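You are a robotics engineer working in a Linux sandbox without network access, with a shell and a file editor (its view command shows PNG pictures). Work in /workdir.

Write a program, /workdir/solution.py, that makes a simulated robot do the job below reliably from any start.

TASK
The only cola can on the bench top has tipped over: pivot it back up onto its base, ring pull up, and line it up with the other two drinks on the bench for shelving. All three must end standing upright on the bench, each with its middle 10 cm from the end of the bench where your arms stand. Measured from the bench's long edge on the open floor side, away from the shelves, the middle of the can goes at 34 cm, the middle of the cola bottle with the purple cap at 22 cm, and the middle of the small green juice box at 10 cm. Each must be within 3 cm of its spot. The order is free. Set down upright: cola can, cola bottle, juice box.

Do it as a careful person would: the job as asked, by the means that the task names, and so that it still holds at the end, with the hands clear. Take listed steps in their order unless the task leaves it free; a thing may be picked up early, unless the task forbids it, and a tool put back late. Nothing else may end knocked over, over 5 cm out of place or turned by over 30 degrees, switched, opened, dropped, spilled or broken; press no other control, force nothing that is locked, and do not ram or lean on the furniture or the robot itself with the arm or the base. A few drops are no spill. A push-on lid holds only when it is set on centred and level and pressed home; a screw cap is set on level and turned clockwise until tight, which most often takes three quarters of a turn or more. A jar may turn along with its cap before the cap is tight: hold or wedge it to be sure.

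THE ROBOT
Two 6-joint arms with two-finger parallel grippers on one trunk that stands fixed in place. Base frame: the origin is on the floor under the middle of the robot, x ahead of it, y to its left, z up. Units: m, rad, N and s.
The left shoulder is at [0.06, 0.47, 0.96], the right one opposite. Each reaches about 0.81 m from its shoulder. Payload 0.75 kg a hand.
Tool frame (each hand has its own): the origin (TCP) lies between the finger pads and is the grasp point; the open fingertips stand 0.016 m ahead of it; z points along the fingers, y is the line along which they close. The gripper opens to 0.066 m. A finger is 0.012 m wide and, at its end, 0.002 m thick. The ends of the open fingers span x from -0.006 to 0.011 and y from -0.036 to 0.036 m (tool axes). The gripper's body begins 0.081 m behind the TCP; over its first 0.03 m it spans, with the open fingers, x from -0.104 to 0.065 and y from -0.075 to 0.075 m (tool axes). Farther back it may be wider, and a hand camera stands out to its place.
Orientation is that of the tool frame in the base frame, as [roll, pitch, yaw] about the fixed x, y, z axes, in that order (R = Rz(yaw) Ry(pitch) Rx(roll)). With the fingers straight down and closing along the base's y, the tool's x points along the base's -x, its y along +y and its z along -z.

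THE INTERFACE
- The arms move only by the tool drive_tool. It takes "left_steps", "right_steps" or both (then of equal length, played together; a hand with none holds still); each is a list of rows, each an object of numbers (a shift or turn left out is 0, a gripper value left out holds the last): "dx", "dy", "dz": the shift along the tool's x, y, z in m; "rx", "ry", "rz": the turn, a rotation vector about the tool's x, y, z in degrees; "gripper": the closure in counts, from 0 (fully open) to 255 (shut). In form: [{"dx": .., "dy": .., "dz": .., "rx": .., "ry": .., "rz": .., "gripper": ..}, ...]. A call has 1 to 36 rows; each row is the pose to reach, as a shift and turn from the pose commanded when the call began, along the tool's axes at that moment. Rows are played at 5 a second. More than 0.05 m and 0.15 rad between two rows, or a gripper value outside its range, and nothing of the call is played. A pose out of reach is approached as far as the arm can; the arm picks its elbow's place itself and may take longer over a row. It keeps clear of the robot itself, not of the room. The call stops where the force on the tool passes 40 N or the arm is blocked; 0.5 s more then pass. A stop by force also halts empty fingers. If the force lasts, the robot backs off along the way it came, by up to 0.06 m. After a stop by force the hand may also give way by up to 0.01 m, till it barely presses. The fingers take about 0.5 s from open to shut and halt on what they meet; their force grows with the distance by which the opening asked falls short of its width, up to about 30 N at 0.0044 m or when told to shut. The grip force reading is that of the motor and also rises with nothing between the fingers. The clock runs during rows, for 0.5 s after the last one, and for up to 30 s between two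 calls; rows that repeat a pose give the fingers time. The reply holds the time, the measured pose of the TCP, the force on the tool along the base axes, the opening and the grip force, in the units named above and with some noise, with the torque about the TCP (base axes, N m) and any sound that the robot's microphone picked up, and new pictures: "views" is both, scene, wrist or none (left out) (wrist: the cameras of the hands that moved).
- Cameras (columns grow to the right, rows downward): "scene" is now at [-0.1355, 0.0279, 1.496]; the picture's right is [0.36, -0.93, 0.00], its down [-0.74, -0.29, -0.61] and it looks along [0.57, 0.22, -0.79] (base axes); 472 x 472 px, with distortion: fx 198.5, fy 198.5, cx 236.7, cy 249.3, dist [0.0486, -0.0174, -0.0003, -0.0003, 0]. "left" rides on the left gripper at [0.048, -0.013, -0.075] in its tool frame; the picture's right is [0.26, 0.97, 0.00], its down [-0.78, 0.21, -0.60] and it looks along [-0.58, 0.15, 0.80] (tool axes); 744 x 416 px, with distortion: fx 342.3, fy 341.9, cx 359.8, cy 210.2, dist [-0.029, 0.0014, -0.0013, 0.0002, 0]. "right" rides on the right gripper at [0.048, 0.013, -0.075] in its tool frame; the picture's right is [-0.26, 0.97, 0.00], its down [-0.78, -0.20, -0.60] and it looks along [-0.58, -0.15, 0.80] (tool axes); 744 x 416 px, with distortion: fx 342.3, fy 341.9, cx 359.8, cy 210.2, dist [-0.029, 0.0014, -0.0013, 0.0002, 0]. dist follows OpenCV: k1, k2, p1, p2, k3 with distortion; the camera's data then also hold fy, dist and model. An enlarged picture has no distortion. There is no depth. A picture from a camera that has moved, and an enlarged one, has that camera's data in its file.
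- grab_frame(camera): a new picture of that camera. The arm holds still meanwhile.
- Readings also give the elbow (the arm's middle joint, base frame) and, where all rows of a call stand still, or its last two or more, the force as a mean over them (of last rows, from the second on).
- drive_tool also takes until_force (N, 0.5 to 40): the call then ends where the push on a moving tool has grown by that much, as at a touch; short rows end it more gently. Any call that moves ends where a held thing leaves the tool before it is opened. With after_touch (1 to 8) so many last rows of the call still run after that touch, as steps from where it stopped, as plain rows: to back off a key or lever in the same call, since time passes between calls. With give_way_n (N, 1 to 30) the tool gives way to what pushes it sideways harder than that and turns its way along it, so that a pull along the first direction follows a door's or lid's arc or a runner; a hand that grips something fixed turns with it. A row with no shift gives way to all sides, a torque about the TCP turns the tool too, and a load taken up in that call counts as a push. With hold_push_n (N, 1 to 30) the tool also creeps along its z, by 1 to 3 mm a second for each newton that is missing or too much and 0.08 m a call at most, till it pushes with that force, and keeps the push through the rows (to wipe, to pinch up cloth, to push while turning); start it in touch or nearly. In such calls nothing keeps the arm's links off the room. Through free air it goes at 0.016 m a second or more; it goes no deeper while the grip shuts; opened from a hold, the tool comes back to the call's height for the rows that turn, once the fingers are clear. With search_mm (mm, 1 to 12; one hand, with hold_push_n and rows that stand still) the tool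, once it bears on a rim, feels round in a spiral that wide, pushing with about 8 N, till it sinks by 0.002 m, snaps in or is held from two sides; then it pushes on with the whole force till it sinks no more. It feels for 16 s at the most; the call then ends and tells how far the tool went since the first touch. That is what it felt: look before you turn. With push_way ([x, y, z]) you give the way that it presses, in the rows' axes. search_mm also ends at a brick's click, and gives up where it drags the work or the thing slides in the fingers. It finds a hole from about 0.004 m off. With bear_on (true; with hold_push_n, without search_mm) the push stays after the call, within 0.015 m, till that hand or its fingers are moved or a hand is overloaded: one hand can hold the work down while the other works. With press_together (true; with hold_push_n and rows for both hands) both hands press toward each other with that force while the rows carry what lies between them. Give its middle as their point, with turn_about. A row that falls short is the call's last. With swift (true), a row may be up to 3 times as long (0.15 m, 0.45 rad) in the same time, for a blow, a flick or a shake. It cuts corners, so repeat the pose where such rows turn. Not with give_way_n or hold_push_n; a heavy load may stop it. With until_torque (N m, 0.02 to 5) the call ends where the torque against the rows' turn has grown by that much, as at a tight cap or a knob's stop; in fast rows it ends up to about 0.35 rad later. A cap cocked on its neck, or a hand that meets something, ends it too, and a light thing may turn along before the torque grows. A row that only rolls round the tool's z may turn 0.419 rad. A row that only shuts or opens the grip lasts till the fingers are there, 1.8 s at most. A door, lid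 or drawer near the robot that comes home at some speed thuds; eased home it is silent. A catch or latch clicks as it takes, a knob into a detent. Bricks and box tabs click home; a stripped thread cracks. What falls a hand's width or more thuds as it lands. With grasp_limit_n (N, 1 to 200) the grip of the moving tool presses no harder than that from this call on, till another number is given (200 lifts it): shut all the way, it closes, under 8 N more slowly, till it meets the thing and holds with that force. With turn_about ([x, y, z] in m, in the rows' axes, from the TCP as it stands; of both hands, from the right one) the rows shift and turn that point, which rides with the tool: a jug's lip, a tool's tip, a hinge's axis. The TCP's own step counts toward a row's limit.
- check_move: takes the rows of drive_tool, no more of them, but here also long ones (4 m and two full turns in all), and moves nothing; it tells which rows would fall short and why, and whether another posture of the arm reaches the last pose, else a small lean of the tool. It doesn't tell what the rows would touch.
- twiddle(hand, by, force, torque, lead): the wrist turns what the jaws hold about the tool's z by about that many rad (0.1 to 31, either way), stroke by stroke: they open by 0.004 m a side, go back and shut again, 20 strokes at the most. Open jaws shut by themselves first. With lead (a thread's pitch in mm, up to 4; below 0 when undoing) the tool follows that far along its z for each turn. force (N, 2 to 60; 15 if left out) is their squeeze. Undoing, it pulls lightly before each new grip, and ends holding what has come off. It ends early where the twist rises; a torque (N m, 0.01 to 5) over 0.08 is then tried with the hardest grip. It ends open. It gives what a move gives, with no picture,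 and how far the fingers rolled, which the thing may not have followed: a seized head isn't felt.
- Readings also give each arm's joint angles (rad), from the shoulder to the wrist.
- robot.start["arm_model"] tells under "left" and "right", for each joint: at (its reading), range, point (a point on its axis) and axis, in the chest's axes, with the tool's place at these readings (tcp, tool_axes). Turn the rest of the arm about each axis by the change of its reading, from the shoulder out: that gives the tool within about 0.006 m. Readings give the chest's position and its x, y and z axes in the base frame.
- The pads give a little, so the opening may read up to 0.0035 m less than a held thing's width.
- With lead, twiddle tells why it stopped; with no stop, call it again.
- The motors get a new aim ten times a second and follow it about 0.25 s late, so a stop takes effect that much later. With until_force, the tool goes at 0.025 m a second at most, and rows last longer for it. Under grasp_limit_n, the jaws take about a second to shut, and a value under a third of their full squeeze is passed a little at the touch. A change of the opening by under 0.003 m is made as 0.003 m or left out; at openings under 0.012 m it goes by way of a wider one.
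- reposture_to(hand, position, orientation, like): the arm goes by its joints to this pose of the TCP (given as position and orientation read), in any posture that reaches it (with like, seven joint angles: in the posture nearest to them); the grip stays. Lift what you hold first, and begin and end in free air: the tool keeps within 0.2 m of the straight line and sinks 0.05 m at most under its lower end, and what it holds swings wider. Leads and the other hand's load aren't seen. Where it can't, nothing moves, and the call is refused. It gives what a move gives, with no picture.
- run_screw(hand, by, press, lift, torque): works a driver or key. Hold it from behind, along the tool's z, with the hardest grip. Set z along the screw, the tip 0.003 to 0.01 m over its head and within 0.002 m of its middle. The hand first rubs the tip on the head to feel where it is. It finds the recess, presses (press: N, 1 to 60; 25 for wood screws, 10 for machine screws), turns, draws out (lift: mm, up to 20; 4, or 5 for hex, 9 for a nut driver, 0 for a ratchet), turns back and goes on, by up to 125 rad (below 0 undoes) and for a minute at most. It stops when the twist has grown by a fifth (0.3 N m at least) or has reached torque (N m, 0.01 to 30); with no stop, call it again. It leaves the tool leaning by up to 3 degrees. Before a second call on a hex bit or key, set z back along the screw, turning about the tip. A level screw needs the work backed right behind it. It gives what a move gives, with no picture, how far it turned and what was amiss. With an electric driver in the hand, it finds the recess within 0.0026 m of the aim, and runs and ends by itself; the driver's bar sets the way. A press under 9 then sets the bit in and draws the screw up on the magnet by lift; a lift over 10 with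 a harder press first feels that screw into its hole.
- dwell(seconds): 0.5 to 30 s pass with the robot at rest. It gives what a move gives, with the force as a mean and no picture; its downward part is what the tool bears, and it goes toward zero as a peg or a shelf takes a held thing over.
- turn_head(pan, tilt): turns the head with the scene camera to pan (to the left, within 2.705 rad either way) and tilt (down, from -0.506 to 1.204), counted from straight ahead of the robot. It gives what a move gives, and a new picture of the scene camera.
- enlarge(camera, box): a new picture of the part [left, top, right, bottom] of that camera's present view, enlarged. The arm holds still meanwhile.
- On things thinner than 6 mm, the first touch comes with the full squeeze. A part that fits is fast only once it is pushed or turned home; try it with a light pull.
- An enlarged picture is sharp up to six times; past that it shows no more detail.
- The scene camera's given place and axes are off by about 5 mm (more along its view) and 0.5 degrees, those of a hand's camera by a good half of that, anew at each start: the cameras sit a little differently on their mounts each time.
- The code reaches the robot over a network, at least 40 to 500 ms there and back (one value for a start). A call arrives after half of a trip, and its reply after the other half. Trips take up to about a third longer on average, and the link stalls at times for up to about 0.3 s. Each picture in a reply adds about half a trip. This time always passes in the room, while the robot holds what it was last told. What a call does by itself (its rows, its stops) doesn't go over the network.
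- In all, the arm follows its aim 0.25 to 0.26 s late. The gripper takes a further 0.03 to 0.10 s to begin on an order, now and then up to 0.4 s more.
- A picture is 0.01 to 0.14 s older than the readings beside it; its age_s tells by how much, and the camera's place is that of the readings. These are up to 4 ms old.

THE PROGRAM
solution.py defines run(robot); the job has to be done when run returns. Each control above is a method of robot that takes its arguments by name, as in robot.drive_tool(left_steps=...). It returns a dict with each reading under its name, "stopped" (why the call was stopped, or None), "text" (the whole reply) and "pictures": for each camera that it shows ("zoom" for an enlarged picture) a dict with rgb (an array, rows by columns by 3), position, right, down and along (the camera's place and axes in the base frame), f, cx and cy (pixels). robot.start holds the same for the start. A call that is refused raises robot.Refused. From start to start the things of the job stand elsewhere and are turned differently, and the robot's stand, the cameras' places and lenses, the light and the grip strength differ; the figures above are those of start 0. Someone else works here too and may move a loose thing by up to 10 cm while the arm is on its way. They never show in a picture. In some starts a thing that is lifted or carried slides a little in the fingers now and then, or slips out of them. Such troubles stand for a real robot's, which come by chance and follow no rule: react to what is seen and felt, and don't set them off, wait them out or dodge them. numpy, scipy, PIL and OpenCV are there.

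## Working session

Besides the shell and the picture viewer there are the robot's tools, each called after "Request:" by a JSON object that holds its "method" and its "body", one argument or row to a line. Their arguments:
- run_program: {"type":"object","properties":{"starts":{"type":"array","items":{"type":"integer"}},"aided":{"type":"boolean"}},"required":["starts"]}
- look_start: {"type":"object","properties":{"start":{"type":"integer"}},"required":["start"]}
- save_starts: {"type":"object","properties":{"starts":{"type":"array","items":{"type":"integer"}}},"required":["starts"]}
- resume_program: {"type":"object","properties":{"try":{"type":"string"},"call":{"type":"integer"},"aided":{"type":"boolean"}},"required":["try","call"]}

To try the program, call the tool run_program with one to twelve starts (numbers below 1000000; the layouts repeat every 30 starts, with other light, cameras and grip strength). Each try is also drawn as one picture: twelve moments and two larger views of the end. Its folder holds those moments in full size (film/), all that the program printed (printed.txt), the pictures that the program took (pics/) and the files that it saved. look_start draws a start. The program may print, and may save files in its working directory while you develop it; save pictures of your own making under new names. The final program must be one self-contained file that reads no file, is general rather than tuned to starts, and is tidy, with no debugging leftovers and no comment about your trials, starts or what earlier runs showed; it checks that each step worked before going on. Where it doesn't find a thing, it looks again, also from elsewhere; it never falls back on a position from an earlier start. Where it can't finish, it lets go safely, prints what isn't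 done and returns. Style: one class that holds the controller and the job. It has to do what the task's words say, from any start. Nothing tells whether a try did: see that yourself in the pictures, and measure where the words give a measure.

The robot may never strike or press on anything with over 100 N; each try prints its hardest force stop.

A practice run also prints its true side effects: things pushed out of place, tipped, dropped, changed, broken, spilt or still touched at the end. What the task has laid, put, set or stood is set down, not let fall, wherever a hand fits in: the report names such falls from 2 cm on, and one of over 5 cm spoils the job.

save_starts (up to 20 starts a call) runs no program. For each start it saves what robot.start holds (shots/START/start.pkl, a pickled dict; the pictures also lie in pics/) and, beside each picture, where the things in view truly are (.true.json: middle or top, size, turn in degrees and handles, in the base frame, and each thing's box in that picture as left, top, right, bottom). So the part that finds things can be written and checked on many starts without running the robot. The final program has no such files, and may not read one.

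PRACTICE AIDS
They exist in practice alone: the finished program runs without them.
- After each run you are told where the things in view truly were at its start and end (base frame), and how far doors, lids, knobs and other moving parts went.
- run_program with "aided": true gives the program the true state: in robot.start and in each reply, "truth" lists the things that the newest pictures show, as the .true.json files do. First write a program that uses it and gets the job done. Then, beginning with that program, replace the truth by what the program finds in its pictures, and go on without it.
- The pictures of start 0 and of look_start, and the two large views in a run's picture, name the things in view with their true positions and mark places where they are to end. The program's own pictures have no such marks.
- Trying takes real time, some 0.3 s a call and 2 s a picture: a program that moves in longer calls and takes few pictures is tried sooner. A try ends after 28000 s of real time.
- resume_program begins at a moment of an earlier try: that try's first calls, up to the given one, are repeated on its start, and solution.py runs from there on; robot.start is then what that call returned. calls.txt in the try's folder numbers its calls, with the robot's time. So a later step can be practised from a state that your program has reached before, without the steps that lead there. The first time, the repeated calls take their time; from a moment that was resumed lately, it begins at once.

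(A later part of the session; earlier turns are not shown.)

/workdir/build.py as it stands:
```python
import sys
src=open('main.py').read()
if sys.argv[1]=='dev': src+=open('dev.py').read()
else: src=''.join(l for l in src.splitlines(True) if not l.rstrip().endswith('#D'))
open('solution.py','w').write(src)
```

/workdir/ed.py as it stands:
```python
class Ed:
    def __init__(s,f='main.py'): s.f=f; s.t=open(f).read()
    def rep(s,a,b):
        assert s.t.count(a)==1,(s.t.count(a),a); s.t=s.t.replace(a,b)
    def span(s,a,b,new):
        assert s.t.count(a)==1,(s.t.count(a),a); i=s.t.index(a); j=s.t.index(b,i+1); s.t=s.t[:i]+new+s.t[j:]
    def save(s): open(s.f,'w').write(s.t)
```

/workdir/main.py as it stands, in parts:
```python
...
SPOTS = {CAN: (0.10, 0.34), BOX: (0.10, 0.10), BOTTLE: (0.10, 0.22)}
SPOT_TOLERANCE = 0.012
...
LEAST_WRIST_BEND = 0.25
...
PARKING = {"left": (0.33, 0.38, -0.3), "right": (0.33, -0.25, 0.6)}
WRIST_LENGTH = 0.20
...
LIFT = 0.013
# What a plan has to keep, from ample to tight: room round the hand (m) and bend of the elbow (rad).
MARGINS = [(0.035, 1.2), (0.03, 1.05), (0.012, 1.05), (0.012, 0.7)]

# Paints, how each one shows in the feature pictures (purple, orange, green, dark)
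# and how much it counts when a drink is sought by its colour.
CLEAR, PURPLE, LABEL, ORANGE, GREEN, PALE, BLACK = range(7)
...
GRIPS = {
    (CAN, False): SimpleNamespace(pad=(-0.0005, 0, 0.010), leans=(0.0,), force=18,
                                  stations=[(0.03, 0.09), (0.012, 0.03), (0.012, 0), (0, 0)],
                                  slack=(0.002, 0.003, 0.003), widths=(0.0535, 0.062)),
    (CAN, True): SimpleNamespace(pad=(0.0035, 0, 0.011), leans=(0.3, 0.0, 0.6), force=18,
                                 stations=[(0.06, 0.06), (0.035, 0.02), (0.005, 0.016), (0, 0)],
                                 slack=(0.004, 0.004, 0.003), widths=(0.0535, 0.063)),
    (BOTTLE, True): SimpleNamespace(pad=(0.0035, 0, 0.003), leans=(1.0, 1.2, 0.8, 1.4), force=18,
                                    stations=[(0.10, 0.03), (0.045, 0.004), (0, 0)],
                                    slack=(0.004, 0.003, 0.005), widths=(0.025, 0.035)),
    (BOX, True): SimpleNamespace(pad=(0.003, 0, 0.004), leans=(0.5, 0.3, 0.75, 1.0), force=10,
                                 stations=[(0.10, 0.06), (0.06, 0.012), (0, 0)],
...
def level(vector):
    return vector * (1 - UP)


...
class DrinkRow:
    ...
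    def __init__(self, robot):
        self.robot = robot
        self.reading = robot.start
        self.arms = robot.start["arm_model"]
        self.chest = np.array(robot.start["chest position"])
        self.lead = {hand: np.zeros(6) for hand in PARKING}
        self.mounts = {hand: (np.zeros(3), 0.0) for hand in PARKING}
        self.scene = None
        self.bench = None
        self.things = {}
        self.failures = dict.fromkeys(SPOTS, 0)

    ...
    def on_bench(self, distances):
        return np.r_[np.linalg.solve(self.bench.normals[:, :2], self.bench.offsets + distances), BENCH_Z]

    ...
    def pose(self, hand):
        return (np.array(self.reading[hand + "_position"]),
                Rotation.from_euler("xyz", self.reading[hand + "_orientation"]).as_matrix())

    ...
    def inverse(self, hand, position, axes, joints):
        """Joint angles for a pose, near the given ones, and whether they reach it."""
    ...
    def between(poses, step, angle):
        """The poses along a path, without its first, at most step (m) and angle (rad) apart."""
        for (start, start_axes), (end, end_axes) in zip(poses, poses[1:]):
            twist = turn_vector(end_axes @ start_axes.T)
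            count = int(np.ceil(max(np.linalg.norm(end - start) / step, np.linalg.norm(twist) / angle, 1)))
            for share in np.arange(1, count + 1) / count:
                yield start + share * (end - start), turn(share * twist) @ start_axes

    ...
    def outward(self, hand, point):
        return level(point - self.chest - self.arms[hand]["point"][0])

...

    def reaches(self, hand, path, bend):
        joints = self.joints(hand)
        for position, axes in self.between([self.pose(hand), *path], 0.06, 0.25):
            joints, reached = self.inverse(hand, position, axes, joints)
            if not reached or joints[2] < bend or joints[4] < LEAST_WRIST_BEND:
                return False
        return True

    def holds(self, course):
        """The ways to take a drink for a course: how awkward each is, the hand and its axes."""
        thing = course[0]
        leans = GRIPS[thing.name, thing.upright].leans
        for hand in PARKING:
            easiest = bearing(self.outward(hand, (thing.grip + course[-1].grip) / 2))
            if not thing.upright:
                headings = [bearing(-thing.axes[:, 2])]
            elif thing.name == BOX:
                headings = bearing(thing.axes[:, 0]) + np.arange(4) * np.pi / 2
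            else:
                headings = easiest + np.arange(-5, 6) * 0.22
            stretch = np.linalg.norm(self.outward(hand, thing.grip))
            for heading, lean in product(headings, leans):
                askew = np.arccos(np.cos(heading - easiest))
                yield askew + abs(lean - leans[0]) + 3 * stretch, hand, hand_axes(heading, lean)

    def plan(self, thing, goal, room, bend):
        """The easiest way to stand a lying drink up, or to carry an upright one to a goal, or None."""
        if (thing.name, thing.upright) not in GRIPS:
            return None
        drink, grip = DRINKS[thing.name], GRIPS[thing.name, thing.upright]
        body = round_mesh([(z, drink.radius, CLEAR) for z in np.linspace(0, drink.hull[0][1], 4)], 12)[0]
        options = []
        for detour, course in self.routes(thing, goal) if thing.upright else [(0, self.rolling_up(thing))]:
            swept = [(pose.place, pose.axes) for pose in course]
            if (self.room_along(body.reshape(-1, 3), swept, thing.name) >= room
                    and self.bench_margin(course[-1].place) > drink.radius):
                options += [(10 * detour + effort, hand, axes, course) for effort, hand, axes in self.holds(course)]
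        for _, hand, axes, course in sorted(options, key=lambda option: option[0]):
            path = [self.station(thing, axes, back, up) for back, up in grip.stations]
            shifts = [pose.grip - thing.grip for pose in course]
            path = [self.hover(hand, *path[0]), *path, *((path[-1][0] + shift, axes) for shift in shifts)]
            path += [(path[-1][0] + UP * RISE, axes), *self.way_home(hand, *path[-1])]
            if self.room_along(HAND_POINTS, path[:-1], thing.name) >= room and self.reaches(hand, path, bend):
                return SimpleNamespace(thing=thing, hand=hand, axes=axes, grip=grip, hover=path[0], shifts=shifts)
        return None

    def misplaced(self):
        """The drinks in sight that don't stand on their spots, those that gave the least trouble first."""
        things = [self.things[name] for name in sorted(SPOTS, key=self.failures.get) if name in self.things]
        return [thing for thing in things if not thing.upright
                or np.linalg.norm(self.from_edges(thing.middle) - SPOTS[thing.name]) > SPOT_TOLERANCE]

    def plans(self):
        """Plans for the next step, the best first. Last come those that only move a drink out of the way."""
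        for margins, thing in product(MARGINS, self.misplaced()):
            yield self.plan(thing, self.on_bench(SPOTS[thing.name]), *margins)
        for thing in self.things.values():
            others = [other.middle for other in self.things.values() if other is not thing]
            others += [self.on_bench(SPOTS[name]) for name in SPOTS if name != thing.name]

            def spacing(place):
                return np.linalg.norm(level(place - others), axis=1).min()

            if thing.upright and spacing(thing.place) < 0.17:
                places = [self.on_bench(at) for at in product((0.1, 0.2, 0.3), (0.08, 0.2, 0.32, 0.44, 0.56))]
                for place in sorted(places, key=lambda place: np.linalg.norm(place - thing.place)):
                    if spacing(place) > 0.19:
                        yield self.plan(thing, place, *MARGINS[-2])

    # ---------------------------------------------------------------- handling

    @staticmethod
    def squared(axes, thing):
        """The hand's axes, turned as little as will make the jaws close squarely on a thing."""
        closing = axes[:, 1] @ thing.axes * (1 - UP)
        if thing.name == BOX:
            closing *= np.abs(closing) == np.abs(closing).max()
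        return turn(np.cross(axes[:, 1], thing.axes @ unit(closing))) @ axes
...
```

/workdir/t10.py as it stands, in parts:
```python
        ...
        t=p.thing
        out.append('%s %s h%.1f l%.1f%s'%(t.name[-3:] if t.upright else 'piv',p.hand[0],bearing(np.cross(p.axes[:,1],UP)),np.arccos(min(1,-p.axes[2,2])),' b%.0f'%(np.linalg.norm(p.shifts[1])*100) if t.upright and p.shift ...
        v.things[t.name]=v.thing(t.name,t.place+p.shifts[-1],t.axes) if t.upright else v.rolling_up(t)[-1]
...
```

```bash
cd /workdir && python - <<'EOF'
from ed import Ed
e=Ed()
e.span("# What a plan has to keep","\n# Paints",'''# What a plan keeps to, from ample to tight: the room round the hand, the wrist's distance from the shoulder.
MARGINS = [(0.035, 0.53), (0.03, 0.55), (0.012, 0.56), (0.012, 0.585)]
''')
e.rep("leans=(0.0,)","leans=(0.0, 0.15, 0.3)")
e.rep("leans=(0.3, 0.0, 0.6)","leans=(0.3, 0.0, 0.15, 0.45, 0.6, 0.75)")
e.rep("leans=(1.0, 1.2, 0.8, 1.4)","leans=(0.9, 0.6, 0.8, 1.0, 1.1, 1.2, 1.4)")
e.rep("leans=(0.5, 0.3, 0.75, 1.0)","leans=(0.5, 0.1, 0.3, 0.6, 0.7, 0.85, 1.0)")
e.span("    def reaches(","    def holds(",'''    def reaches(self, hand, path, reach):
        """Whether the arm can follow a path without stretching out or straightening its wrist."""
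        wrists = np.array([position - WRIST_LENGTH * axes[:, 2] for position, axes in path])
        if np.linalg.norm(wrists - self.shoulders[hand], axis=1).max() > reach:
            return False
        joints = self.joints(hand)
        for position, axes in self.between([self.pose(hand), *path], 0.06, 0.2):
            joints, reached = self.inverse(hand, position, axes, joints)
            if not reached or joints[4] < LEAST_WRIST_BEND:
                return False
        return True

''')
e.rep('''        self.lead = {hand''','''        self.shoulders = {hand: self.chest + self.arms[hand]["point"][1] for hand in PARKING}
        self.lead = {hand''')
e.rep('level(point - self.chest - self.arms[hand]["point"][0])','level(point - self.shoulders[hand])')
e.rep("def plan(self, thing, goal, room, bend):","def plan(self, thing, goal, room, reach):")
e.rep("self.reaches(hand, path, bend):","self.reaches(hand, path, reach):")
e.span("    def plans(self","    # ---------------------------------------------------------------- handling",'''    def plans(self):
        """Plans for the next step, the best first, with None for each one that can't be made."""
        for margins, thing in product(MARGINS, self.misplaced()):
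            yield self.plan(thing, self.spot(thing.name), *margins)
        for thing in sorted(self.things.values(), key=lambda thing: not self.off_spot(thing)):
            if thing.upright:
                yield self.sidestep(thing)

    def sidestep(self, thing):
        """A plan that takes a drink to a free place from which the job can go on, or None."""
        places = [self.on_bench(at) for at in product((0.08, 0.18, 0.28), (0.07, 0.18, 0.29, 0.4, 0.51))]
        misplaced = [other.name for other in self.misplaced()]
        for place in sorted(places, key=lambda place: np.linalg.norm(place - thing.place))[:8]:
            if plan := self.plan(thing, place, *MARGINS[-1]):
                self.things[thing.name] = self.thing(thing.name, place, thing.axes)
                helps = any(self.plan(self.things[name], self.spot(name), *MARGINS[1]) for name in misplaced)
                self.things[thing.name] = thing
                if helps:
                    return plan
        return None

''')
e.span("    def misplaced(","    def plans(",'''    def spot(self, name):
        return self.on_bench(SPOTS[name])

    def off_spot(self, thing):
        return not thing.upright or np.linalg.norm(level(thing.middle - self.spot(thing.name))) > SPOT_TOLERANCE

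    def misplaced(self):
        """The drinks in sight that don't stand on their spots, those that gave the least trouble first."""
        things = [self.things[name] for name in sorted(SPOTS, key=self.failures.get) if name in self.things]
        return [thing for thing in things if self.off_spot(thing)]

''')
e.save()
EOF
sed -i "s/if t.upright and p.shifts\[1\].any()/if len(p.shifts)==4/" t10.py; python t10.py 0 | cut -c1-130; python t10.py 1; python build.py dev
```

```text
0 piv l h-0.8 l0.0 | can l h-0.5 l0.3 | box r h0.6 l0.5 | tle l h-0.5 l1.4 0.2s
1 piv l h-0.8 l0.0 | can l h-0.5 l0.3 | box r h1.0 l0.6 | tle l h-0.2 l1.2 0.2s
2 piv l h-0.8 l0.0 | can l h-0.5 l0.3 | box r h1.0 l0.5 | tle l h-0.2 l1.4 0.5s
3 piv l h-0.8 l0.0 | can l h-0.5 l0.3 | box r h0.7 l0.6 | tle l h-0.7 l0.9 0.1s
4 piv l h-0.8 l0.0 | can l h-0.4 l0.3 | box r h0.8 l0.7 | tle l h-0.6 l0.9 0.1s
5 piv l h-0.8 l0.0 | can l h-0.5 l0.3 | box r h0.2 l0.7 | tle l h-0.7 l0.9 0.1s
6 piv l h-0.8 l0.0 | can l h-0.5 l0.3 | box r h1.3 l0.5 | tle l h-0.2 l1.2 0.2s
7 piv l h-0.8 l0.0 | can l h-0.5 l0.3 | tle l h-0.2 l1.4 | box r h0.6 l0.6 2.0s
8 piv l h-0.8 l0.0 | can l h-0.6 l0.3 | box r h0.8 l0.5 | tle l h-0.6 l1.4 0.2s
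9 piv l h-0.8 l0.3 | can l h-0.5 l0.5 | box r h1.6 l0.7 | tle l h-0.7 l0.9 0.1s
10 piv l h-0.8 l0.0 | can l h-0.4 l0.3 | box r h0.7 l0.7 | tle l h-0.6 l0.9 0.1s
11 piv l h-0.8 l0.0 | can l h-0.5 l0.3 | box r h0.4 l0.8 | tle l h-0.7 l0.9 0.1s
12 piv l h-0.8 l0.0 | can l h-0.6 l0.3 | box r h-0.1 l0.5 | tle l h-0.3 l1.2 0.2s
13 piv l h-0.8 l0.0 | can l h-0.5 l0.3 | box r h0.2 l0.5 | tle l h-0.7 l0.9 0.1s
14 piv l h-0.8 l0.0 | can l h-0.5 l0.3 | box r h0.2 l0.8 | tle l h-0.2 l1.2 0.2s
15 piv l h-0.8 l0.0 | can l h-0.6 l0.3 | box r h0.1 l0.5 | tle l h-0.6 l1.4 0.2s
16 piv l h-0.8 l0.0 | can l h-0.4 l0.3 | tle l h-0.6 l0.9 | box r h0.0 l0.8 0.7s
17 piv l h-0.8 l0.0 | can l h-0.5 l0.3 | box r h0.9 l0.6 | tle l h-0.6 l0.9 0.1s
18 piv l h-0.8 l0.0 | can l h-0.5 l0.3 | box r h1.4 l0.6 | tle l h-0.7 l0.9 0.1s
19 piv l h-0.8 l0.0 | can l h-0.6 l0.3 | box r h1.0 l0.6 | tle l h-0.3 l1.4 0.5s
20 piv l h-0.8 l0.0 | can l h-0.5 l0.3 | box r h0.9 l0.5 | tle l h-0.7 l0.9 0.1s
21 piv l h-0.8 l0.0 | can l h-0.5 l0.3 | box r h1.4 l0.8 | tle l h-0.7 l0.9 0.1s
22 piv l h-0.8 l0.2 | can l h-0.5 l0.3 | box r h-0.0 l0.6 | tle l h-0.2 l1.4 0.5s
23 piv l h-0.8 l0.2 | can l h-0.5 l0.5 | box r h1.3 l0.5 | tle l h-0.7 l0.9 0.1s
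24 piv l h-0.8 l0.0 | can l h-0.4 l0.3 | box r h0.9 l0.7 | tle l h-0.6 l0.9 0.1s
25 piv l h-0.8 l0.0 | can l h-0.5 l0.3 | box r h0.8 l0.5 | tle l h-0.7 l0.9 0.1s
26 piv l h-0.8 l0.0 | can l h-0.5 l0.3 | box r h1.6 l0.5 | tle l h-0.5 l1.4 0.2s
27 piv l h-0.8 l0.0 | can l h-0.5 l0.3 | box r h1.2 l0.5 | tle l h-0.7 l0.9 0.1s
28 piv l h-0.8 l0.0 | can l h-0.6 l0.3 | box r h0.5 l0.5 | tle l h-0.4 l1.1 0.2s
29 piv l h-0.8 l0.0 | can l h-0.5 l0.3 | box r h1.2 l0.5 | tle l h-0.7 l0.9 0.1s
0 piv l h-0.8 l0.0 | can l h-0.5 l0.3 | box r h0.6 l0.5 | <box [ 9. 14.] -3.1> | box r h1.7 l0.6 | tle l h-0.5 l1.4 0.2s
1 <tle [38. 21.] -3.1> | piv l h-0.8 l0.0 | can l h-0.5 l0.3 | box r h1.0 l0.6 | tle l h-0.2 l1.4 1.5s
2 piv l h-0.8 l0.0 | can l h-0.5 l0.3 | <box [27.  5.] -3.1> | tle l h-0.2 l1.4 | box r h0.7 l0.7 1.4s
3 piv l h-0.8 l0.0 | can l h-0.5 l0.3 | box r h0.7 l0.6 | <can [ 4. 32.] -2.8> | can l h-0.7 l0.3 | tle l h-0.7 l0.9 0.1s
4 piv l h-0.8 l0.0 | can l h-0.4 l0.3 | box r h0.8 l0.7 | <box [16. 16.] -3.1> | box l h-0.7 l0.3 | tle l h-0.6 l0.9 0.8s
5 <tle [36. 35.] -3.1> | piv l h-0.8 l0.0 | can l h-0.5 l0.3 | box r h0.2 l0.7 | tle l h-0.6 l0.9 0.1s
6 piv l h-0.8 l0.0 | <box [8. 8.] -3.1> | can l h-0.5 l0.3 | box l h-1.4 l0.5 | tle l h-0.2 l1.2 0.2s
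7 piv l h-0.8 l0.0 | <box [21.  4.] -3.1> | can l h-0.5 l0.3 | box r h0.7 l0.6 | tle l h-0.2 l1.4 0.7s
8 piv l h-0.8 l0.0 | <box [17. 12.] -3.1> | can l h-0.6 l0.3 | box r h0.5 l0.5 | tle l h-0.6 l1.4 0.2s
9 piv l h-0.8 l0.3 | <tle [31. 35.] -3.1> | can l h-0.5 l0.3 | box r h1.6 l0.7 | tle l h-0.6 l0.9 0.1s
10 piv l h-0.8 l0.0 | can l h-0.4 l0.3 | <can [13. 31.] -2.9> | can l h-0.5 l0.3 | box r h0.7 l0.7 | tle l h-0.6 l0.9 0.1s
11 <box [10. 17.] -3.1> | piv l h-0.8 l0.0 | can l h-0.5 l0.3 | box r h1.7 l0.8 | tle l h-0.7 l0.9 0.1s
12 <tle [27. 26.] -3.1> | piv l h-0.8 l0.0 | can l h-0.6 l0.3 | box r h-0.1 l0.5 | tle l h-0.8 l0.9 0.1s
13 <box [18. 10.] -3.1> | piv l h-0.8 l0.0 | can l h-0.5 l0.3 | box r h1.5 l0.7 | tle l h-0.7 l0.9 0.1s
14 piv l h-0.8 l0.0 | can l h-0.5 l0.3 | <tle [32. 25.] -3.1> | box r h0.2 l0.8 | tle l h-0.7 l0.9 0.1s
15 piv l h-0.8 l0.0 | can l h-0.6 l0.3 | box r h0.1 l0.5 | <tle [22. 21.] -3.1> | tle l h-0.8 l0.9 0.1s
16 piv l h-0.8 l0.0 | can l h-0.4 l0.3 | tle l h-0.6 l0.9 | <box [18.  4.] -3.1> | box r h1.6 l0.7 0.4s
17 piv l h-0.8 l0.0 | <box [19.  7.] -3.1> | can l h-0.5 l0.3 | box r h1.2 l0.5 | tle l h-0.6 l0.9 0.1s
18 piv l h-0.8 l0.0 | can l h-0.5 l0.3 | <tle [32. 24.] -3.1> | box r h1.4 l0.6 | tle l h-0.7 l0.9 0.1s
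19 piv l h-0.8 l0.0 | can l h-0.6 l0.3 | box r h1.0 l0.6 | <tle [39. 20.] -3.1> | tle l h-0.3 l1.4 1.5s
20 <tle [34. 19.] -3.1> | piv l h-0.8 l0.0 | can l h-0.5 l0.3 | box r h0.9 l0.5 | tle l h-0.3 l1.4 0.2s
21 piv l h-0.8 l0.0 | <tle [34. 22.] -3.1> | can l h-0.5 l0.3 | box r h1.4 l0.8 | tle l h-0.2 l1.1 0.2s
22 piv l h-0.8 l0.2 | can l h-0.5 l0.3 | box r h-0.0 l0.6 | <tle [37. 23.] -3.1> | tle l h-0.8 l1.4 | tle l h-0.5 l1.0 3.9s
23 piv l h-0.8 l0.2 | can l h-0.5 l0.5 | <box [23.  3.] -3.1> | box r h1.5 l0.8 | tle l h-0.7 l0.9 0.1s
24 <box [34.  3.] -3.1> | piv l h-0.8 l0.0 | can l h-0.4 l0.3 | tle l h-0.6 l0.9 | box r h0.4 l1.0 0.7s
25 <tle [20. 21.] -3.1> | piv l h-0.8 l0.0 | can l h-0.5 l0.3 | box r h0.8 l0.6 | tle l h-0.8 l0.9 0.1s
26 piv l h-0.8 l0.0 | <tle [37. 21.] -3.1> | can l h-0.5 l0.3 | box r h1.6 l0.5 | tle l h-0.2 l1.4 0.4s
27 piv l h-0.8 l0.0 | can l h-0.5 l0.3 | box r h1.2 l0.5 | <tle [20. 18.] -3.1> | tle l h-0.8 l0.9 0.1s
28 <tle [28. 24.] -3.1> | piv l h-0.8 l0.0 | can l h-0.6 l0.3 | box r h0.5 l0.5 | tle l h-0.8 l0.9 0.1s
29 piv l h-0.8 l0.0 | can l h-0.5 l0.3 | box r h1.2 l0.5 | <can [16. 33.] -2.7> | can l h-0.6 l0.3 | tle l h-0.7 l0.9 0.1s
```

```bash
cd /workdir && wc main.py && cat main.py | sed -n 1,420p
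```

```text
  865  5303 46376 main.py
"""Pivot the tipped cola can upright and line it up with the bottle and the juice box.

The scene camera finds the bench's corner and the drinks. Each grasp is steered by the
hand's camera. Both fit a small painted model of the drink to the edges in the picture.
After every step the arms stand back and the bench is surveyed again, till nothing is left to do.
"""
from itertools import product
from types import SimpleNamespace

import cv2
import numpy as np
from scipy.spatial.transform import Rotation

CAN, BOTTLE, BOX = "cola can", "cola bottle", "juice box"
UP = np.array([0.0, 0.0, 1.0])

# The spots as distances from the bench's near end and from its edge on the floor side.
SPOTS = {CAN: (0.10, 0.34), BOX: (0.10, 0.10), BOTTLE: (0.10, 0.22)}
SPOT_TOLERANCE = 0.012
MAX_STEPS = 24

BENCH_Z = 0.80
BENCH_WIDTH = 0.72
SHELF_GAP = 0.035
WORK_DEPTH = 0.60
WORK_MIDDLE = np.array([0.50, 0.17, 0.85])
WORK_RADIUS = 0.51
HEAD_POSES = [(0.22, 0.85), (-0.05, 0.70), (0.50, 1.00)]

# The arms: the readings of their six joints, and by how much (rad) each trails its aim.
JOINTS = [0, 1, 3, 4, 5, 6]
FRICTION_LEAD = np.array([0.003, 0.012, 0.008, 0.003, 0.004, 0.003])
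LEAST_WRIST_BEND = 0.25
ROW_RATE, MAX_ROWS = 5, 36
PARKING = {"left": (0.33, 0.38, -0.3), "right": (0.33, -0.25, 0.6)}
WRIST_LENGTH = 0.20
TRAVEL_Z, TRAVEL_LEAN, TRAVEL_REACH = 1.12, 0.6, 0.40
RISE = 0.035
LIFT = 0.013
# What a plan keeps to, from ample to tight: the room round the hand, the wrist's distance from the shoulder.
MARGINS = [(0.035, 0.53), (0.03, 0.55), (0.012, 0.56), (0.012, 0.585)]

# Paints, how each one shows in the feature pictures (purple, orange, green, dark)
# and how much it counts when a drink is sought by its colour.
CLEAR, PURPLE, LABEL, ORANGE, GREEN, PALE, BLACK = range(7)
LOOKS = np.array([[0, 0, 0, 0], [1, 0, 0, 1], [0.6, 0, 0, 1], [0, 1, 0, 0.4],
                  [0, 0, 1, 1], [0, 0, 0, 0.3], [0, 0, 0, 1.5]])
TINT = np.array([0, 1, 0.4, 0, 1, 0, 0], np.float32)

# Round shapes as rows of height, radius and the paint from there to the next row.
CAN_PROFILE = [(0, 0, PALE), (0, 0.025, PALE), (0.009, 0.0316, PURPLE), (0.0127, 0.033, ORANGE),
               (0.0158, 0.033, PURPLE), (0.0962, 0.033, PURPLE), (0.102, 0.0312, ORANGE),
               (0.1046, 0.0302, PURPLE), (0.1105, 0.027, PALE), (0.115, 0.0272, PALE),
               (0.115, 0, PALE)]
BOTTLE_PROFILE = [(0, 0.025, CLEAR), (0.015, 0.033, CLEAR), (0.085, 0.0315, LABEL),
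                  (0.140, 0.0315, CLEAR), (0.2087, 0.0146, PURPLE), (0.214, 0.0155, PURPLE),
                  (0.229, 0.0155, PURPLE), (0.229, 0, PURPLE)]
SPOUT_PROFILE = [(0.111, 0.0133, GREEN), (0.121, 0.0128, GREEN), (0.121, 0, GREEN)]
# The carton as rows of height, half length, half width and the paint of its narrow sides,
# and half of its outline, in shares of these lengths.
CARTON_PROFILE = [(0, 0, 0, GREEN), (0, 0.022, 0.0175, GREEN), (0.003, 0.0225, 0.0175, PALE),
                  (0.0975, 0.0225, 0.0175, GREEN), (0.1065, 0.0236, 0.0175, GREEN), (0.1065, 0, 0, GREEN)]
CARTON_OUTLINE = np.array([(1, -0.85), (1, 0.85), (0.83, 1), (-0.83, 1)])
# An open finger as rows of z, least x, greatest x and thickness (tool axes).
FINGER_PROFILE = [(-0.05, -0.015, 0.0205, 0.033), (0.015, -0.001, 0.0087, 0.0015)]
HALF_OPENING = 0.033
# The room that an open hand needs, as rows of z, least x, greatest x and half width.
HAND_PROFILE = [(0.016, -0.006, 0.011, 0.036), (-0.017, -0.01, 0.016, 0.052), (-0.05, -0.02, 0.025, 0.068),
                (-0.06, -0.03, 0.065, 0.07), (-0.081, -0.104, 0.065, 0.075), (-0.111, -0.104, 0.065, 0.075),
                (-0.15, -0.05, 0.05, 0.05), (-0.20, -0.05, 0.05, 0.05)]

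# How each drink is taken, lying or upright: where its grip point goes in the tool frame,
# the hand's leans, the stations of the approach (back, up), the slack of the last one
# along the tool's axes, the squeeze and the openings that tell of a good hold.
GRIPS = {
    (CAN, False): SimpleNamespace(pad=(-0.0005, 0, 0.010), leans=(0.0, 0.15, 0.3), force=18,
                                  stations=[(0.03, 0.09), (0.012, 0.03), (0.012, 0), (0, 0)],
                                  slack=(0.002, 0.003, 0.003), widths=(0.0535, 0.062)),
    (CAN, True): SimpleNamespace(pad=(0.0035, 0, 0.011), leans=(0.3, 0.0, 0.15, 0.45, 0.6, 0.75), force=18,
                                 stations=[(0.06, 0.06), (0.035, 0.02), (0.005, 0.016), (0, 0)],
                                 slack=(0.004, 0.004, 0.003), widths=(0.0535, 0.063)),
    (BOTTLE, True): SimpleNamespace(pad=(0.0035, 0, 0.003), leans=(0.9, 0.6, 0.8, 1.0, 1.1, 1.2, 1.4), force=18,
                                    stations=[(0.10, 0.03), (0.045, 0.004), (0, 0)],
                                    slack=(0.004, 0.003, 0.005), widths=(0.025, 0.035)),
    (BOX, True): SimpleNamespace(pad=(0.003, 0, 0.004), leans=(0.5, 0.1, 0.3, 0.6, 0.7, 0.85, 1.0), force=10,
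                                 stations=[(0.10, 0.06), (0.06, 0.012), (0, 0)],
                                 slack=(0.005, 0.003, 0.005), widths=(0.024, 0.052)),
}


def turn(vector):
    return cv2.Rodrigues(np.asarray(vector, float))[0]


def turn_vector(matrix):
    return Rotation.from_matrix(matrix).as_rotvec()


def unit(vector):
    return vector / max(np.linalg.norm(vector), 1e-9)


def level(vector):
    return vector * (1 - UP)


def bearing(vector):
    return np.arctan2(vector[1], vector[0])


def hand_axes(heading, lean):
    """Fingers down, then swung up by lean toward the heading."""
    return turn(UP * heading) @ turn([0, -lean, 0]) @ np.diag([-1.0, 1.0, -1.0])


def round_mesh(profile, sides=32):
    """A mesh is a stack of rings of corners, with a paint for each face between them."""
    angles = np.linspace(0, 2 * np.pi, sides, endpoint=False)
    rings = [np.c_[r * np.cos(angles), r * np.sin(angles), np.full(sides, z)] for z, r, _ in profile]
    return np.array(rings), np.array([[row[2]] * sides for row in profile[:-1]])


def carton_mesh():
    outline = np.r_[CARTON_OUTLINE, -CARTON_OUTLINE]
    rings = [np.c_[outline * (a, b), np.full(len(outline), z)] for z, a, b, _ in CARTON_PROFILE]
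    return np.array(rings), np.array([[row[3], GREEN, GREEN, GREEN] * 2 for row in CARTON_PROFILE[:-1]])


def finger_mesh(side):
    rings = []
    for z, x0, x1, thickness in FINGER_PROFILE:
        y0, y1 = sorted((side * HALF_OPENING, side * (HALF_OPENING + thickness)))
        rings.append([(x1, y0, z), (x1, y1, z), (x0, y1, z), (x0, y0, z)])
    rings.append([np.mean(rings[-1], axis=0)] * 4)
    return np.array(rings), np.full((len(rings) - 1, 4), BLACK)


FINGERS = [finger_mesh(-1), finger_mesh(1)]
HAND_POINTS = np.array([(x, y, z) for z, x0, x1, half in HAND_PROFILE
                        for x in np.linspace(x0, x1, 2 + int((x1 - x0) / 0.03))
                        for y in np.linspace(-half, half, 2 + int(half / 0.015))])
# A drink's hull is a set of cylinders round its axis: from a height, to a height, radius.
DRINKS = {
    CAN: SimpleNamespace(meshes=[round_mesh(CAN_PROFILE)], paint=PURPLE, height=0.115, radius=0.033,
                         grip_height=0.111, hull=[(0, 0.115, 0.033)]),
    BOTTLE: SimpleNamespace(meshes=[round_mesh(BOTTLE_PROFILE)], paint=PURPLE, height=0.229, radius=0.033,
                            grip_height=0.218, hull=[(0, 0.185, 0.033), (0.185, 0.229, 0.02)]),
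    BOX: SimpleNamespace(meshes=[carton_mesh(), round_mesh(SPOUT_PROFILE)], paint=GREEN, height=0.121,
                         radius=0.029, grip_height=0.080, hull=[(0, 0.121, 0.029)]),
}


class DrinkRow:
    """The controller and the job. A step that goes wrong raises RuntimeError and is planned anew."""

    def __init__(self, robot):
        self.robot = robot
        self.reading = robot.start
        self.arms = robot.start["arm_model"]
        self.chest = np.array(robot.start["chest position"])
        self.shoulders = {hand: self.chest + self.arms[hand]["point"][1] for hand in PARKING}
        self.lead = {hand: np.zeros(6) for hand in PARKING}
        self.mounts = {hand: (np.zeros(3), 0.0) for hand in PARKING}
        self.scene = None
        self.bench = None
        self.things = {}
        self.failures = dict.fromkeys(SPOTS, 0)

    # ---------------------------------------------------------------- pictures

    @staticmethod
    def project(view, points):
        offset = np.asarray(points) - view["position"]
        depth = np.maximum(offset @ view["along"], 1e-3)
        x, y = offset @ view["right"] / depth, offset @ view["down"] / depth
        k1, k2, p1, p2, k3 = view.get("dist", np.zeros(5))
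        r2 = np.minimum(x * x + y * y, 3.0)
        gain = 1 + r2 * (k1 + r2 * (k2 + r2 * k3))
        u = x * gain + 2 * p1 * x * y + p2 * (r2 + 2 * x * x)
        v = y * gain + p1 * (r2 + 2 * y * y) + 2 * p2 * x * y
        return np.stack([view["cx"] + view["f"] * u, view["cy"] + view.get("fy", view["f"]) * v], -1)

    @staticmethod
    def at_height(view, pixel, height):
        """Where the line of sight through a pixel comes down to a height (for lenses of low distortion)."""
        ray = (view["along"] + view["right"] * (pixel[0] - view["cx"]) / view["f"]
               + view["down"] * (pixel[1] - view["cy"]) / view.get("fy", view["f"]))
        return view["position"] + ray * (height - view["position"][2]) / min(ray[2], -1e-3)

    @staticmethod
    def develop(picture):
        """Adds white-balanced feature pictures and soft masks of the drinks' colours."""
        image = cv2.GaussianBlur(picture["rgb"].astype(np.float32), (0, 0), 0.9)
        some = image[::4, ::4].reshape(-1, 3)
        low, high = some.min(1), some.max(1)
        neutral = some[(low > 0.7 * high) & (low >= np.percentile(low, 60))]
        grey = np.maximum(np.median(neutral if len(neutral) else some, axis=0), 1)
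        red, green, blue = np.moveaxis(image / grey, 2, 0)
        light = (red + green + blue) / 3 + 0.15
        features = np.dstack([
            np.clip(2.2 * (blue - green - 0.5 * np.abs(red - green - 0.25 * (blue - green))) / light, 0, 1),
            np.clip(2.2 * (red - blue) / light, 0, 1),
            np.clip(4.0 * (green - np.maximum(red, blue)) / light, 0, 1),
            -np.sqrt(np.minimum(red, green))]).astype(np.float32)
        masks = np.clip((features - 0.15) / 0.3, 0, 1)
        return dict(picture, features=features, blue=blue, hidden=np.zeros(blue.shape, bool),
                    masks={PURPLE: masks[..., 0], GREEN: masks[..., 2]})

    def zoom(self, point, radius):
        """An enlarged picture of the scene camera round a point."""
        half = radius * self.scene["f"] / ((point - self.scene["position"]) @ self.scene["along"])
        middle = np.clip(self.project(self.scene, point), half, np.array(self.scene["rgb"].shape[1::-1]) - half)
        box = np.r_[middle - half, middle + half].astype(int).tolist()
        return self.develop(self.call("enlarge", camera="scene", box=box)["pictures"]["zoom"])

    def hand_view(self, hand):
        """A picture of an open hand's camera, with the camera's place corrected by the fingers in it."""
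        view = self.develop(self.call("grab_frame", camera=hand)["pictures"][hand])
        position, axes = self.pose(hand)
        self.mounts[hand] = max(self.mounts[hand], self.fit_fingers(view, position, axes), key=lambda fit: fit[1])
        view["position"] = view["position"] - axes @ self.mounts[hand][0]
        view["hidden"] = self.outline(view, FINGERS, position, axes)
        return view

    def facing(self, view, mesh, place, axes):
        """Pixels of a mesh's corners, and its faces' paints with those turned away cleared."""
        rings, paints = mesh
        pixels = self.project(view, place + rings @ axes.T)
        beside = np.roll(pixels, -1, 1)
        a, b = beside[1:] - pixels[:-1], pixels[1:] - beside[:-1]
        return pixels, np.where(a[..., 0] * b[..., 1] < a[..., 1] * b[..., 0], paints, CLEAR)

    def render(self, view, meshes, place, axes):
        canvas = np.zeros(view["blue"].shape, np.uint8)
        for mesh in meshes:
            pixels, shown = self.facing(view, mesh, place, axes)
            pixels = np.round(np.clip(pixels, -5e3, 5e3) * 16).astype(np.int32)
            beside = np.roll(pixels, -1, 1)
            quads = np.stack([pixels[:-1], beside[:-1], beside[1:], pixels[1:]], 2)
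            for quad, paint in zip(quads[shown != CLEAR], shown[shown != CLEAR]):
                cv2.fillConvexPoly(canvas, quad, int(paint), shift=4)
        return canvas

    def outline(self, view, meshes, place, axes):
        return cv2.dilate(self.render(view, meshes, place, axes), np.ones((7, 7))) > 0

    def edges(self, view, meshes, place, axes):
        """Points along the model's visible paint borders, their normals and the expected contrast."""
        lines = []
        for mesh in meshes:
            rings, shown = mesh[0], self.facing(view, mesh, place, axes)[1]
            padded = np.pad(shown, ((1, 1), (0, 0)))
            for start, end, left, right in ((rings, np.roll(rings, -1, 1), padded[1:], padded[:-1]),
                                            (rings[:-1], rings[1:], np.roll(shown, 1, 1), shown)):
                lines.append(np.concatenate([start, end, LOOKS[left] - LOOKS[right]], 2)[left != right])
        start, end, contrast = np.split(np.concatenate(lines), [3, 6], 1)
        along = self.project(view, place + end @ axes.T) - self.project(view, place + start @ axes.T)
        length = np.linalg.norm(along, axis=1) + 1e-6
        total = np.cumsum(length)
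        marks = np.arange(1.0, length.sum() - 1, max(2.0, length.sum() / 500))
        line = np.searchsorted(total, marks)
        points = end[line] + (start - end)[line] * ((total[line] - marks) / length[line])[:, None]
        normals = (along[:, ::-1] * [1, -1] / length[:, None])[line]
        pixels = np.round(self.project(view, place + points @ axes.T)).astype(int)
        keep = ((pixels > 3) & (pixels < np.array(view["blue"].shape[::-1]) - 4)).all(1)
        keep[keep] = ~view["hidden"][pixels[keep, 1], pixels[keep, 0]]
        return points[keep], normals[keep], contrast[line][keep]

    def fit_edges(self, view, meshes, place, axes, anchor, spread, widths):
        """Shifts a model and turns it about its anchor till its borders lie on the picture's edges.

        spread is the doubt in the six figures of the given pose, widths are the search widths
        in pixels, one for each round. Returns the pose and the share of the borders seen.
        """
        centre, change, support = place + axes @ anchor, np.zeros(6), 0.0
        stiffness = np.diag(1 / np.square(spread))

        def posed(six):
            turned = turn(six[3:]) @ axes
            return centre + six[:3] - turned @ anchor, turned

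        def pixels_of(six, points):
            origin, turned = posed(six)
            return self.project(view, origin + points @ turned.T)

        for width in widths:
            points, normals, contrast = self.edges(view, meshes, *posed(change))
            if len(points) < 12:
                return place, axes, 0.0
            pixels = pixels_of(change, points)
            steps = np.arange(-np.ceil(2.5 * width) - 0.5, np.ceil(2.5 * width) + 1)
            grid = (pixels[:, None] + normals[:, None] * steps[:, None]).astype(np.float32)
            across = cv2.remap(view["features"], grid, None, cv2.INTER_LINEAR,
                               borderMode=cv2.BORDER_REPLICATE)
            rise = np.maximum(np.einsum("nsc,nc->ns", np.diff(across, axis=1), contrast), 0)
            offsets = steps[1:] - 0.5
            pull = rise ** 2 * np.exp(-0.5 * (offsets / width) ** 2) + 1e-12
            strength = pull.sum(1)
            miss = pull @ offsets / strength
            seen = strength / (strength + 0.01) / (1 + (miss / width) ** 2)
            slopes = np.stack([((pixels_of(change + nudge, points) - pixels) * normals).sum(1)
                               for nudge in 1e-5 * np.eye(6)], 1) / 1e-5
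            weighted = slopes.T * seen / (2 * width) ** 2
            change += np.linalg.solve(weighted @ slopes + stiffness, weighted @ miss - stiffness @ change)
            support = np.average(seen, weights=np.square(contrast).sum(1))
        return *posed(change), support

    def match_colour(self, view, name, place, axes, reach):
        """Slides the drink's coloured patch over the picture.

        Returns the best shift in pixels, its score and the share of the patch that has the colour.
        """
        drink = DRINKS[name]
        canvas = self.render(view, drink.meshes, place, axes)
        x, y, width, height = cv2.boundingRect(canvas)
        patch = TINT[canvas[y:y + height, x:x + width]]
        if not patch.any():
            return np.zeros(2), 0.0, 0.0
        gain = (view["masks"][drink.paint] - np.float32(0.3)) * ~view["hidden"]
        window = np.pad(gain, reach)[y:y + height + 2 * reach, x:x + width + 2 * reach]
        _, score, _, where = cv2.minMaxLoc(cv2.matchTemplate(window, patch, cv2.TM_CCORR))
        return np.array(where, float) - reach, score, score / patch.sum() + 0.3

    # ---------------------------------------------------------------- finding things

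    @staticmethod
    def resting_poses(name):
        """Axes, and the height of the base's middle, for the ways a drink can rest on the bench."""
        headings = [turn(UP * angle) for angle in np.radians(np.arange(0, 360, 15))]
        tipped = turn([0, np.pi / 2, 0])
        if name != BOX:
            return [(np.eye(3), 0.0)] + [(h @ tipped, DRINKS[name].radius) for h in headings]
        _, half_length, half_width, _ = CARTON_PROFILE[1]
        return ([(h, 0.0) for h in headings[:12]] + [(h @ tipped, half_length) for h in headings]
                + [(h @ tipped @ turn(UP * np.pi / 2), half_width) for h in headings])

    @staticmethod
    def thing(name, place, axes, **more):
        drink = DRINKS[name]
        return SimpleNamespace(name=name, place=place, axes=axes, upright=bool(axes[2, 2] > 0.7),
                               middle=place + axes[:, 2] * drink.height / 2,
                               grip=place + axes[:, 2] * drink.grip_height, **more)

    def fit_resting(self, view, name, pixel, tries):
        """The resting pose of a drink that best explains the coloured patch round a pixel."""
        drink = DRINKS[name]
        anchor = UP * drink.height / 2
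        guesses = []
        for axes, height in self.resting_poses(name):
            middle = self.at_height(view, pixel, BENCH_Z + height + (axes @ anchor)[2])
            scale = view["f"] / np.linalg.norm(middle - view["position"])
            shift, score, _ = self.match_colour(view, name, middle - axes @ anchor, axes, int(anchor[2] * scale))
            place = self.at_height(view, pixel + shift, middle[2]) - axes @ anchor
            guesses.append(self.thing(name, place, axes, score=score, scale=scale))
        guesses.sort(key=lambda guess: -guess.score)
        fits = []
        for guess in guesses[:tries] + [guess for guess in guesses[tries:] if guess.upright][:tries]:
            widths = np.maximum(guess.scale * np.geomspace(0.005, 0.0008, 12), 1.2)
            place, axes, support = self.fit_edges(view, drink.meshes, guess.place, guess.axes, anchor,
                                                  [0.02, 0.02, 0.006, 1e-4, 1e-4, 0.3], widths)
            _, score, cover = self.match_colour(view, name, place, axes, 0)
            middle = self.at_height(view, self.project(view, place + axes @ anchor), guess.middle[2])
            fits.append(self.thing(name, middle - axes @ anchor, axes, cover=cover, support=support))
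        return max(fits, key=self.merit)

    @staticmethod
    def merit(fit):
        return fit.support * np.sqrt(max(fit.cover, 0))

    def sightings(self, view, name):
        """The places on the bench where a wide picture may show a drink, the likeliest first."""
        mask = (view["masks"][DRINKS[name].paint] > 0.8) & ~view["hidden"]
        mask = cv2.morphologyEx(mask.astype(np.uint8), cv2.MORPH_CLOSE, np.ones((5, 5)))
        _, _, stats, centres = cv2.connectedComponentsWithStats(mask)
        blobs = [blob for blob in 1 + np.argsort(-stats[1:, 4]) if stats[blob, 4] > 40][:5]
        fits = [self.fit_resting(view, name, centres[blob], 3) for blob in blobs]
        return sorted((fit for fit in fits if fit.cover > 0.35 and self.bench_margin(fit.middle) > -0.03),
                      key=self.merit, reverse=True)

    def without(self, view, things):
        for thing in things:
            view["hidden"] |= self.outline(view, DRINKS[thing.name].meshes, thing.place, thing.axes)
        return view

    def find_drink(self, overview, name):
        """Checks the sightings of a drink in enlarged pictures. Returns the first that holds, or None."""
        for rough in self.sightings(self.without(overview, self.things.values()), name)[:3]:
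            view = self.without(self.zoom(rough.middle, 0.06 + DRINKS[name].height / 2), self.things.values())
            fit = self.fit_resting(view, name, self.project(view, rough.middle), 8)
            self.note('find', name, rough=rough, fit=fit, view=view)  #D
            if self.merit(fit) > 0.42:
                return fit
        return None

    def fit_near(self, view, thing, reach):
        """Finds a drink in a hand's picture, within reach (m) of where it is expected."""
        drink = DRINKS[thing.name]
        depth = max((thing.grip - view["position"]) @ view["along"], 0.05)
        shift, _, _ = self.match_colour(view, thing.name, thing.place, thing.axes, int(reach * view["f"] / depth))
        moved = (view["right"] * shift[0] + view["down"] * shift[1]) * depth / view["f"]
        widths = np.maximum(view["f"] / depth * np.geomspace(0.004, 0.0004, 16), 1.5)
        fits = [self.fit_edges(view, drink.meshes, thing.place + offset, thing.axes, UP * drink.grip_height,
                               [0.01, 0.01, 0.01, 0.05, 0.05, 0.12], widths)
                for offset in (moved, 0 * moved, moved + 0.008 * view["along"], moved - 0.008 * view["along"])]
        place, axes, support = max(fits, key=lambda fit: fit[2])
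        _, _, cover = self.match_colour(view, thing.name, place, axes, 0)
        return self.thing(thing.name, place, axes, cover=cover, support=support)

    def fit_fingers(self, view, position, axes):
        """How far the open fingers lie from where the camera's data put them, in tool axes."""
        tips = self.project(view, [position + axes @ mesh[0][-1, 0] for mesh in FINGERS])
        hidden = np.ones(view["blue"].shape, np.uint8)
        for u, v in tips:
            cv2.circle(hidden, (int(u), int(v)), int(0.22 * view["f"]), 0, -1)
        fits = [self.fit_edges(dict(view, hidden=hidden > 0), FINGERS, position + axes[:, 0] * offset, axes,
                               np.zeros(3), [0.01] * 3 + [1e-4] * 3, np.geomspace(14, 1.5, 12))
                for offset in (-0.005, 0.0, 0.005)]
        place, _, support = max(fits, key=lambda fit: fit[2])
        return axes.T @ (place - position), support
```

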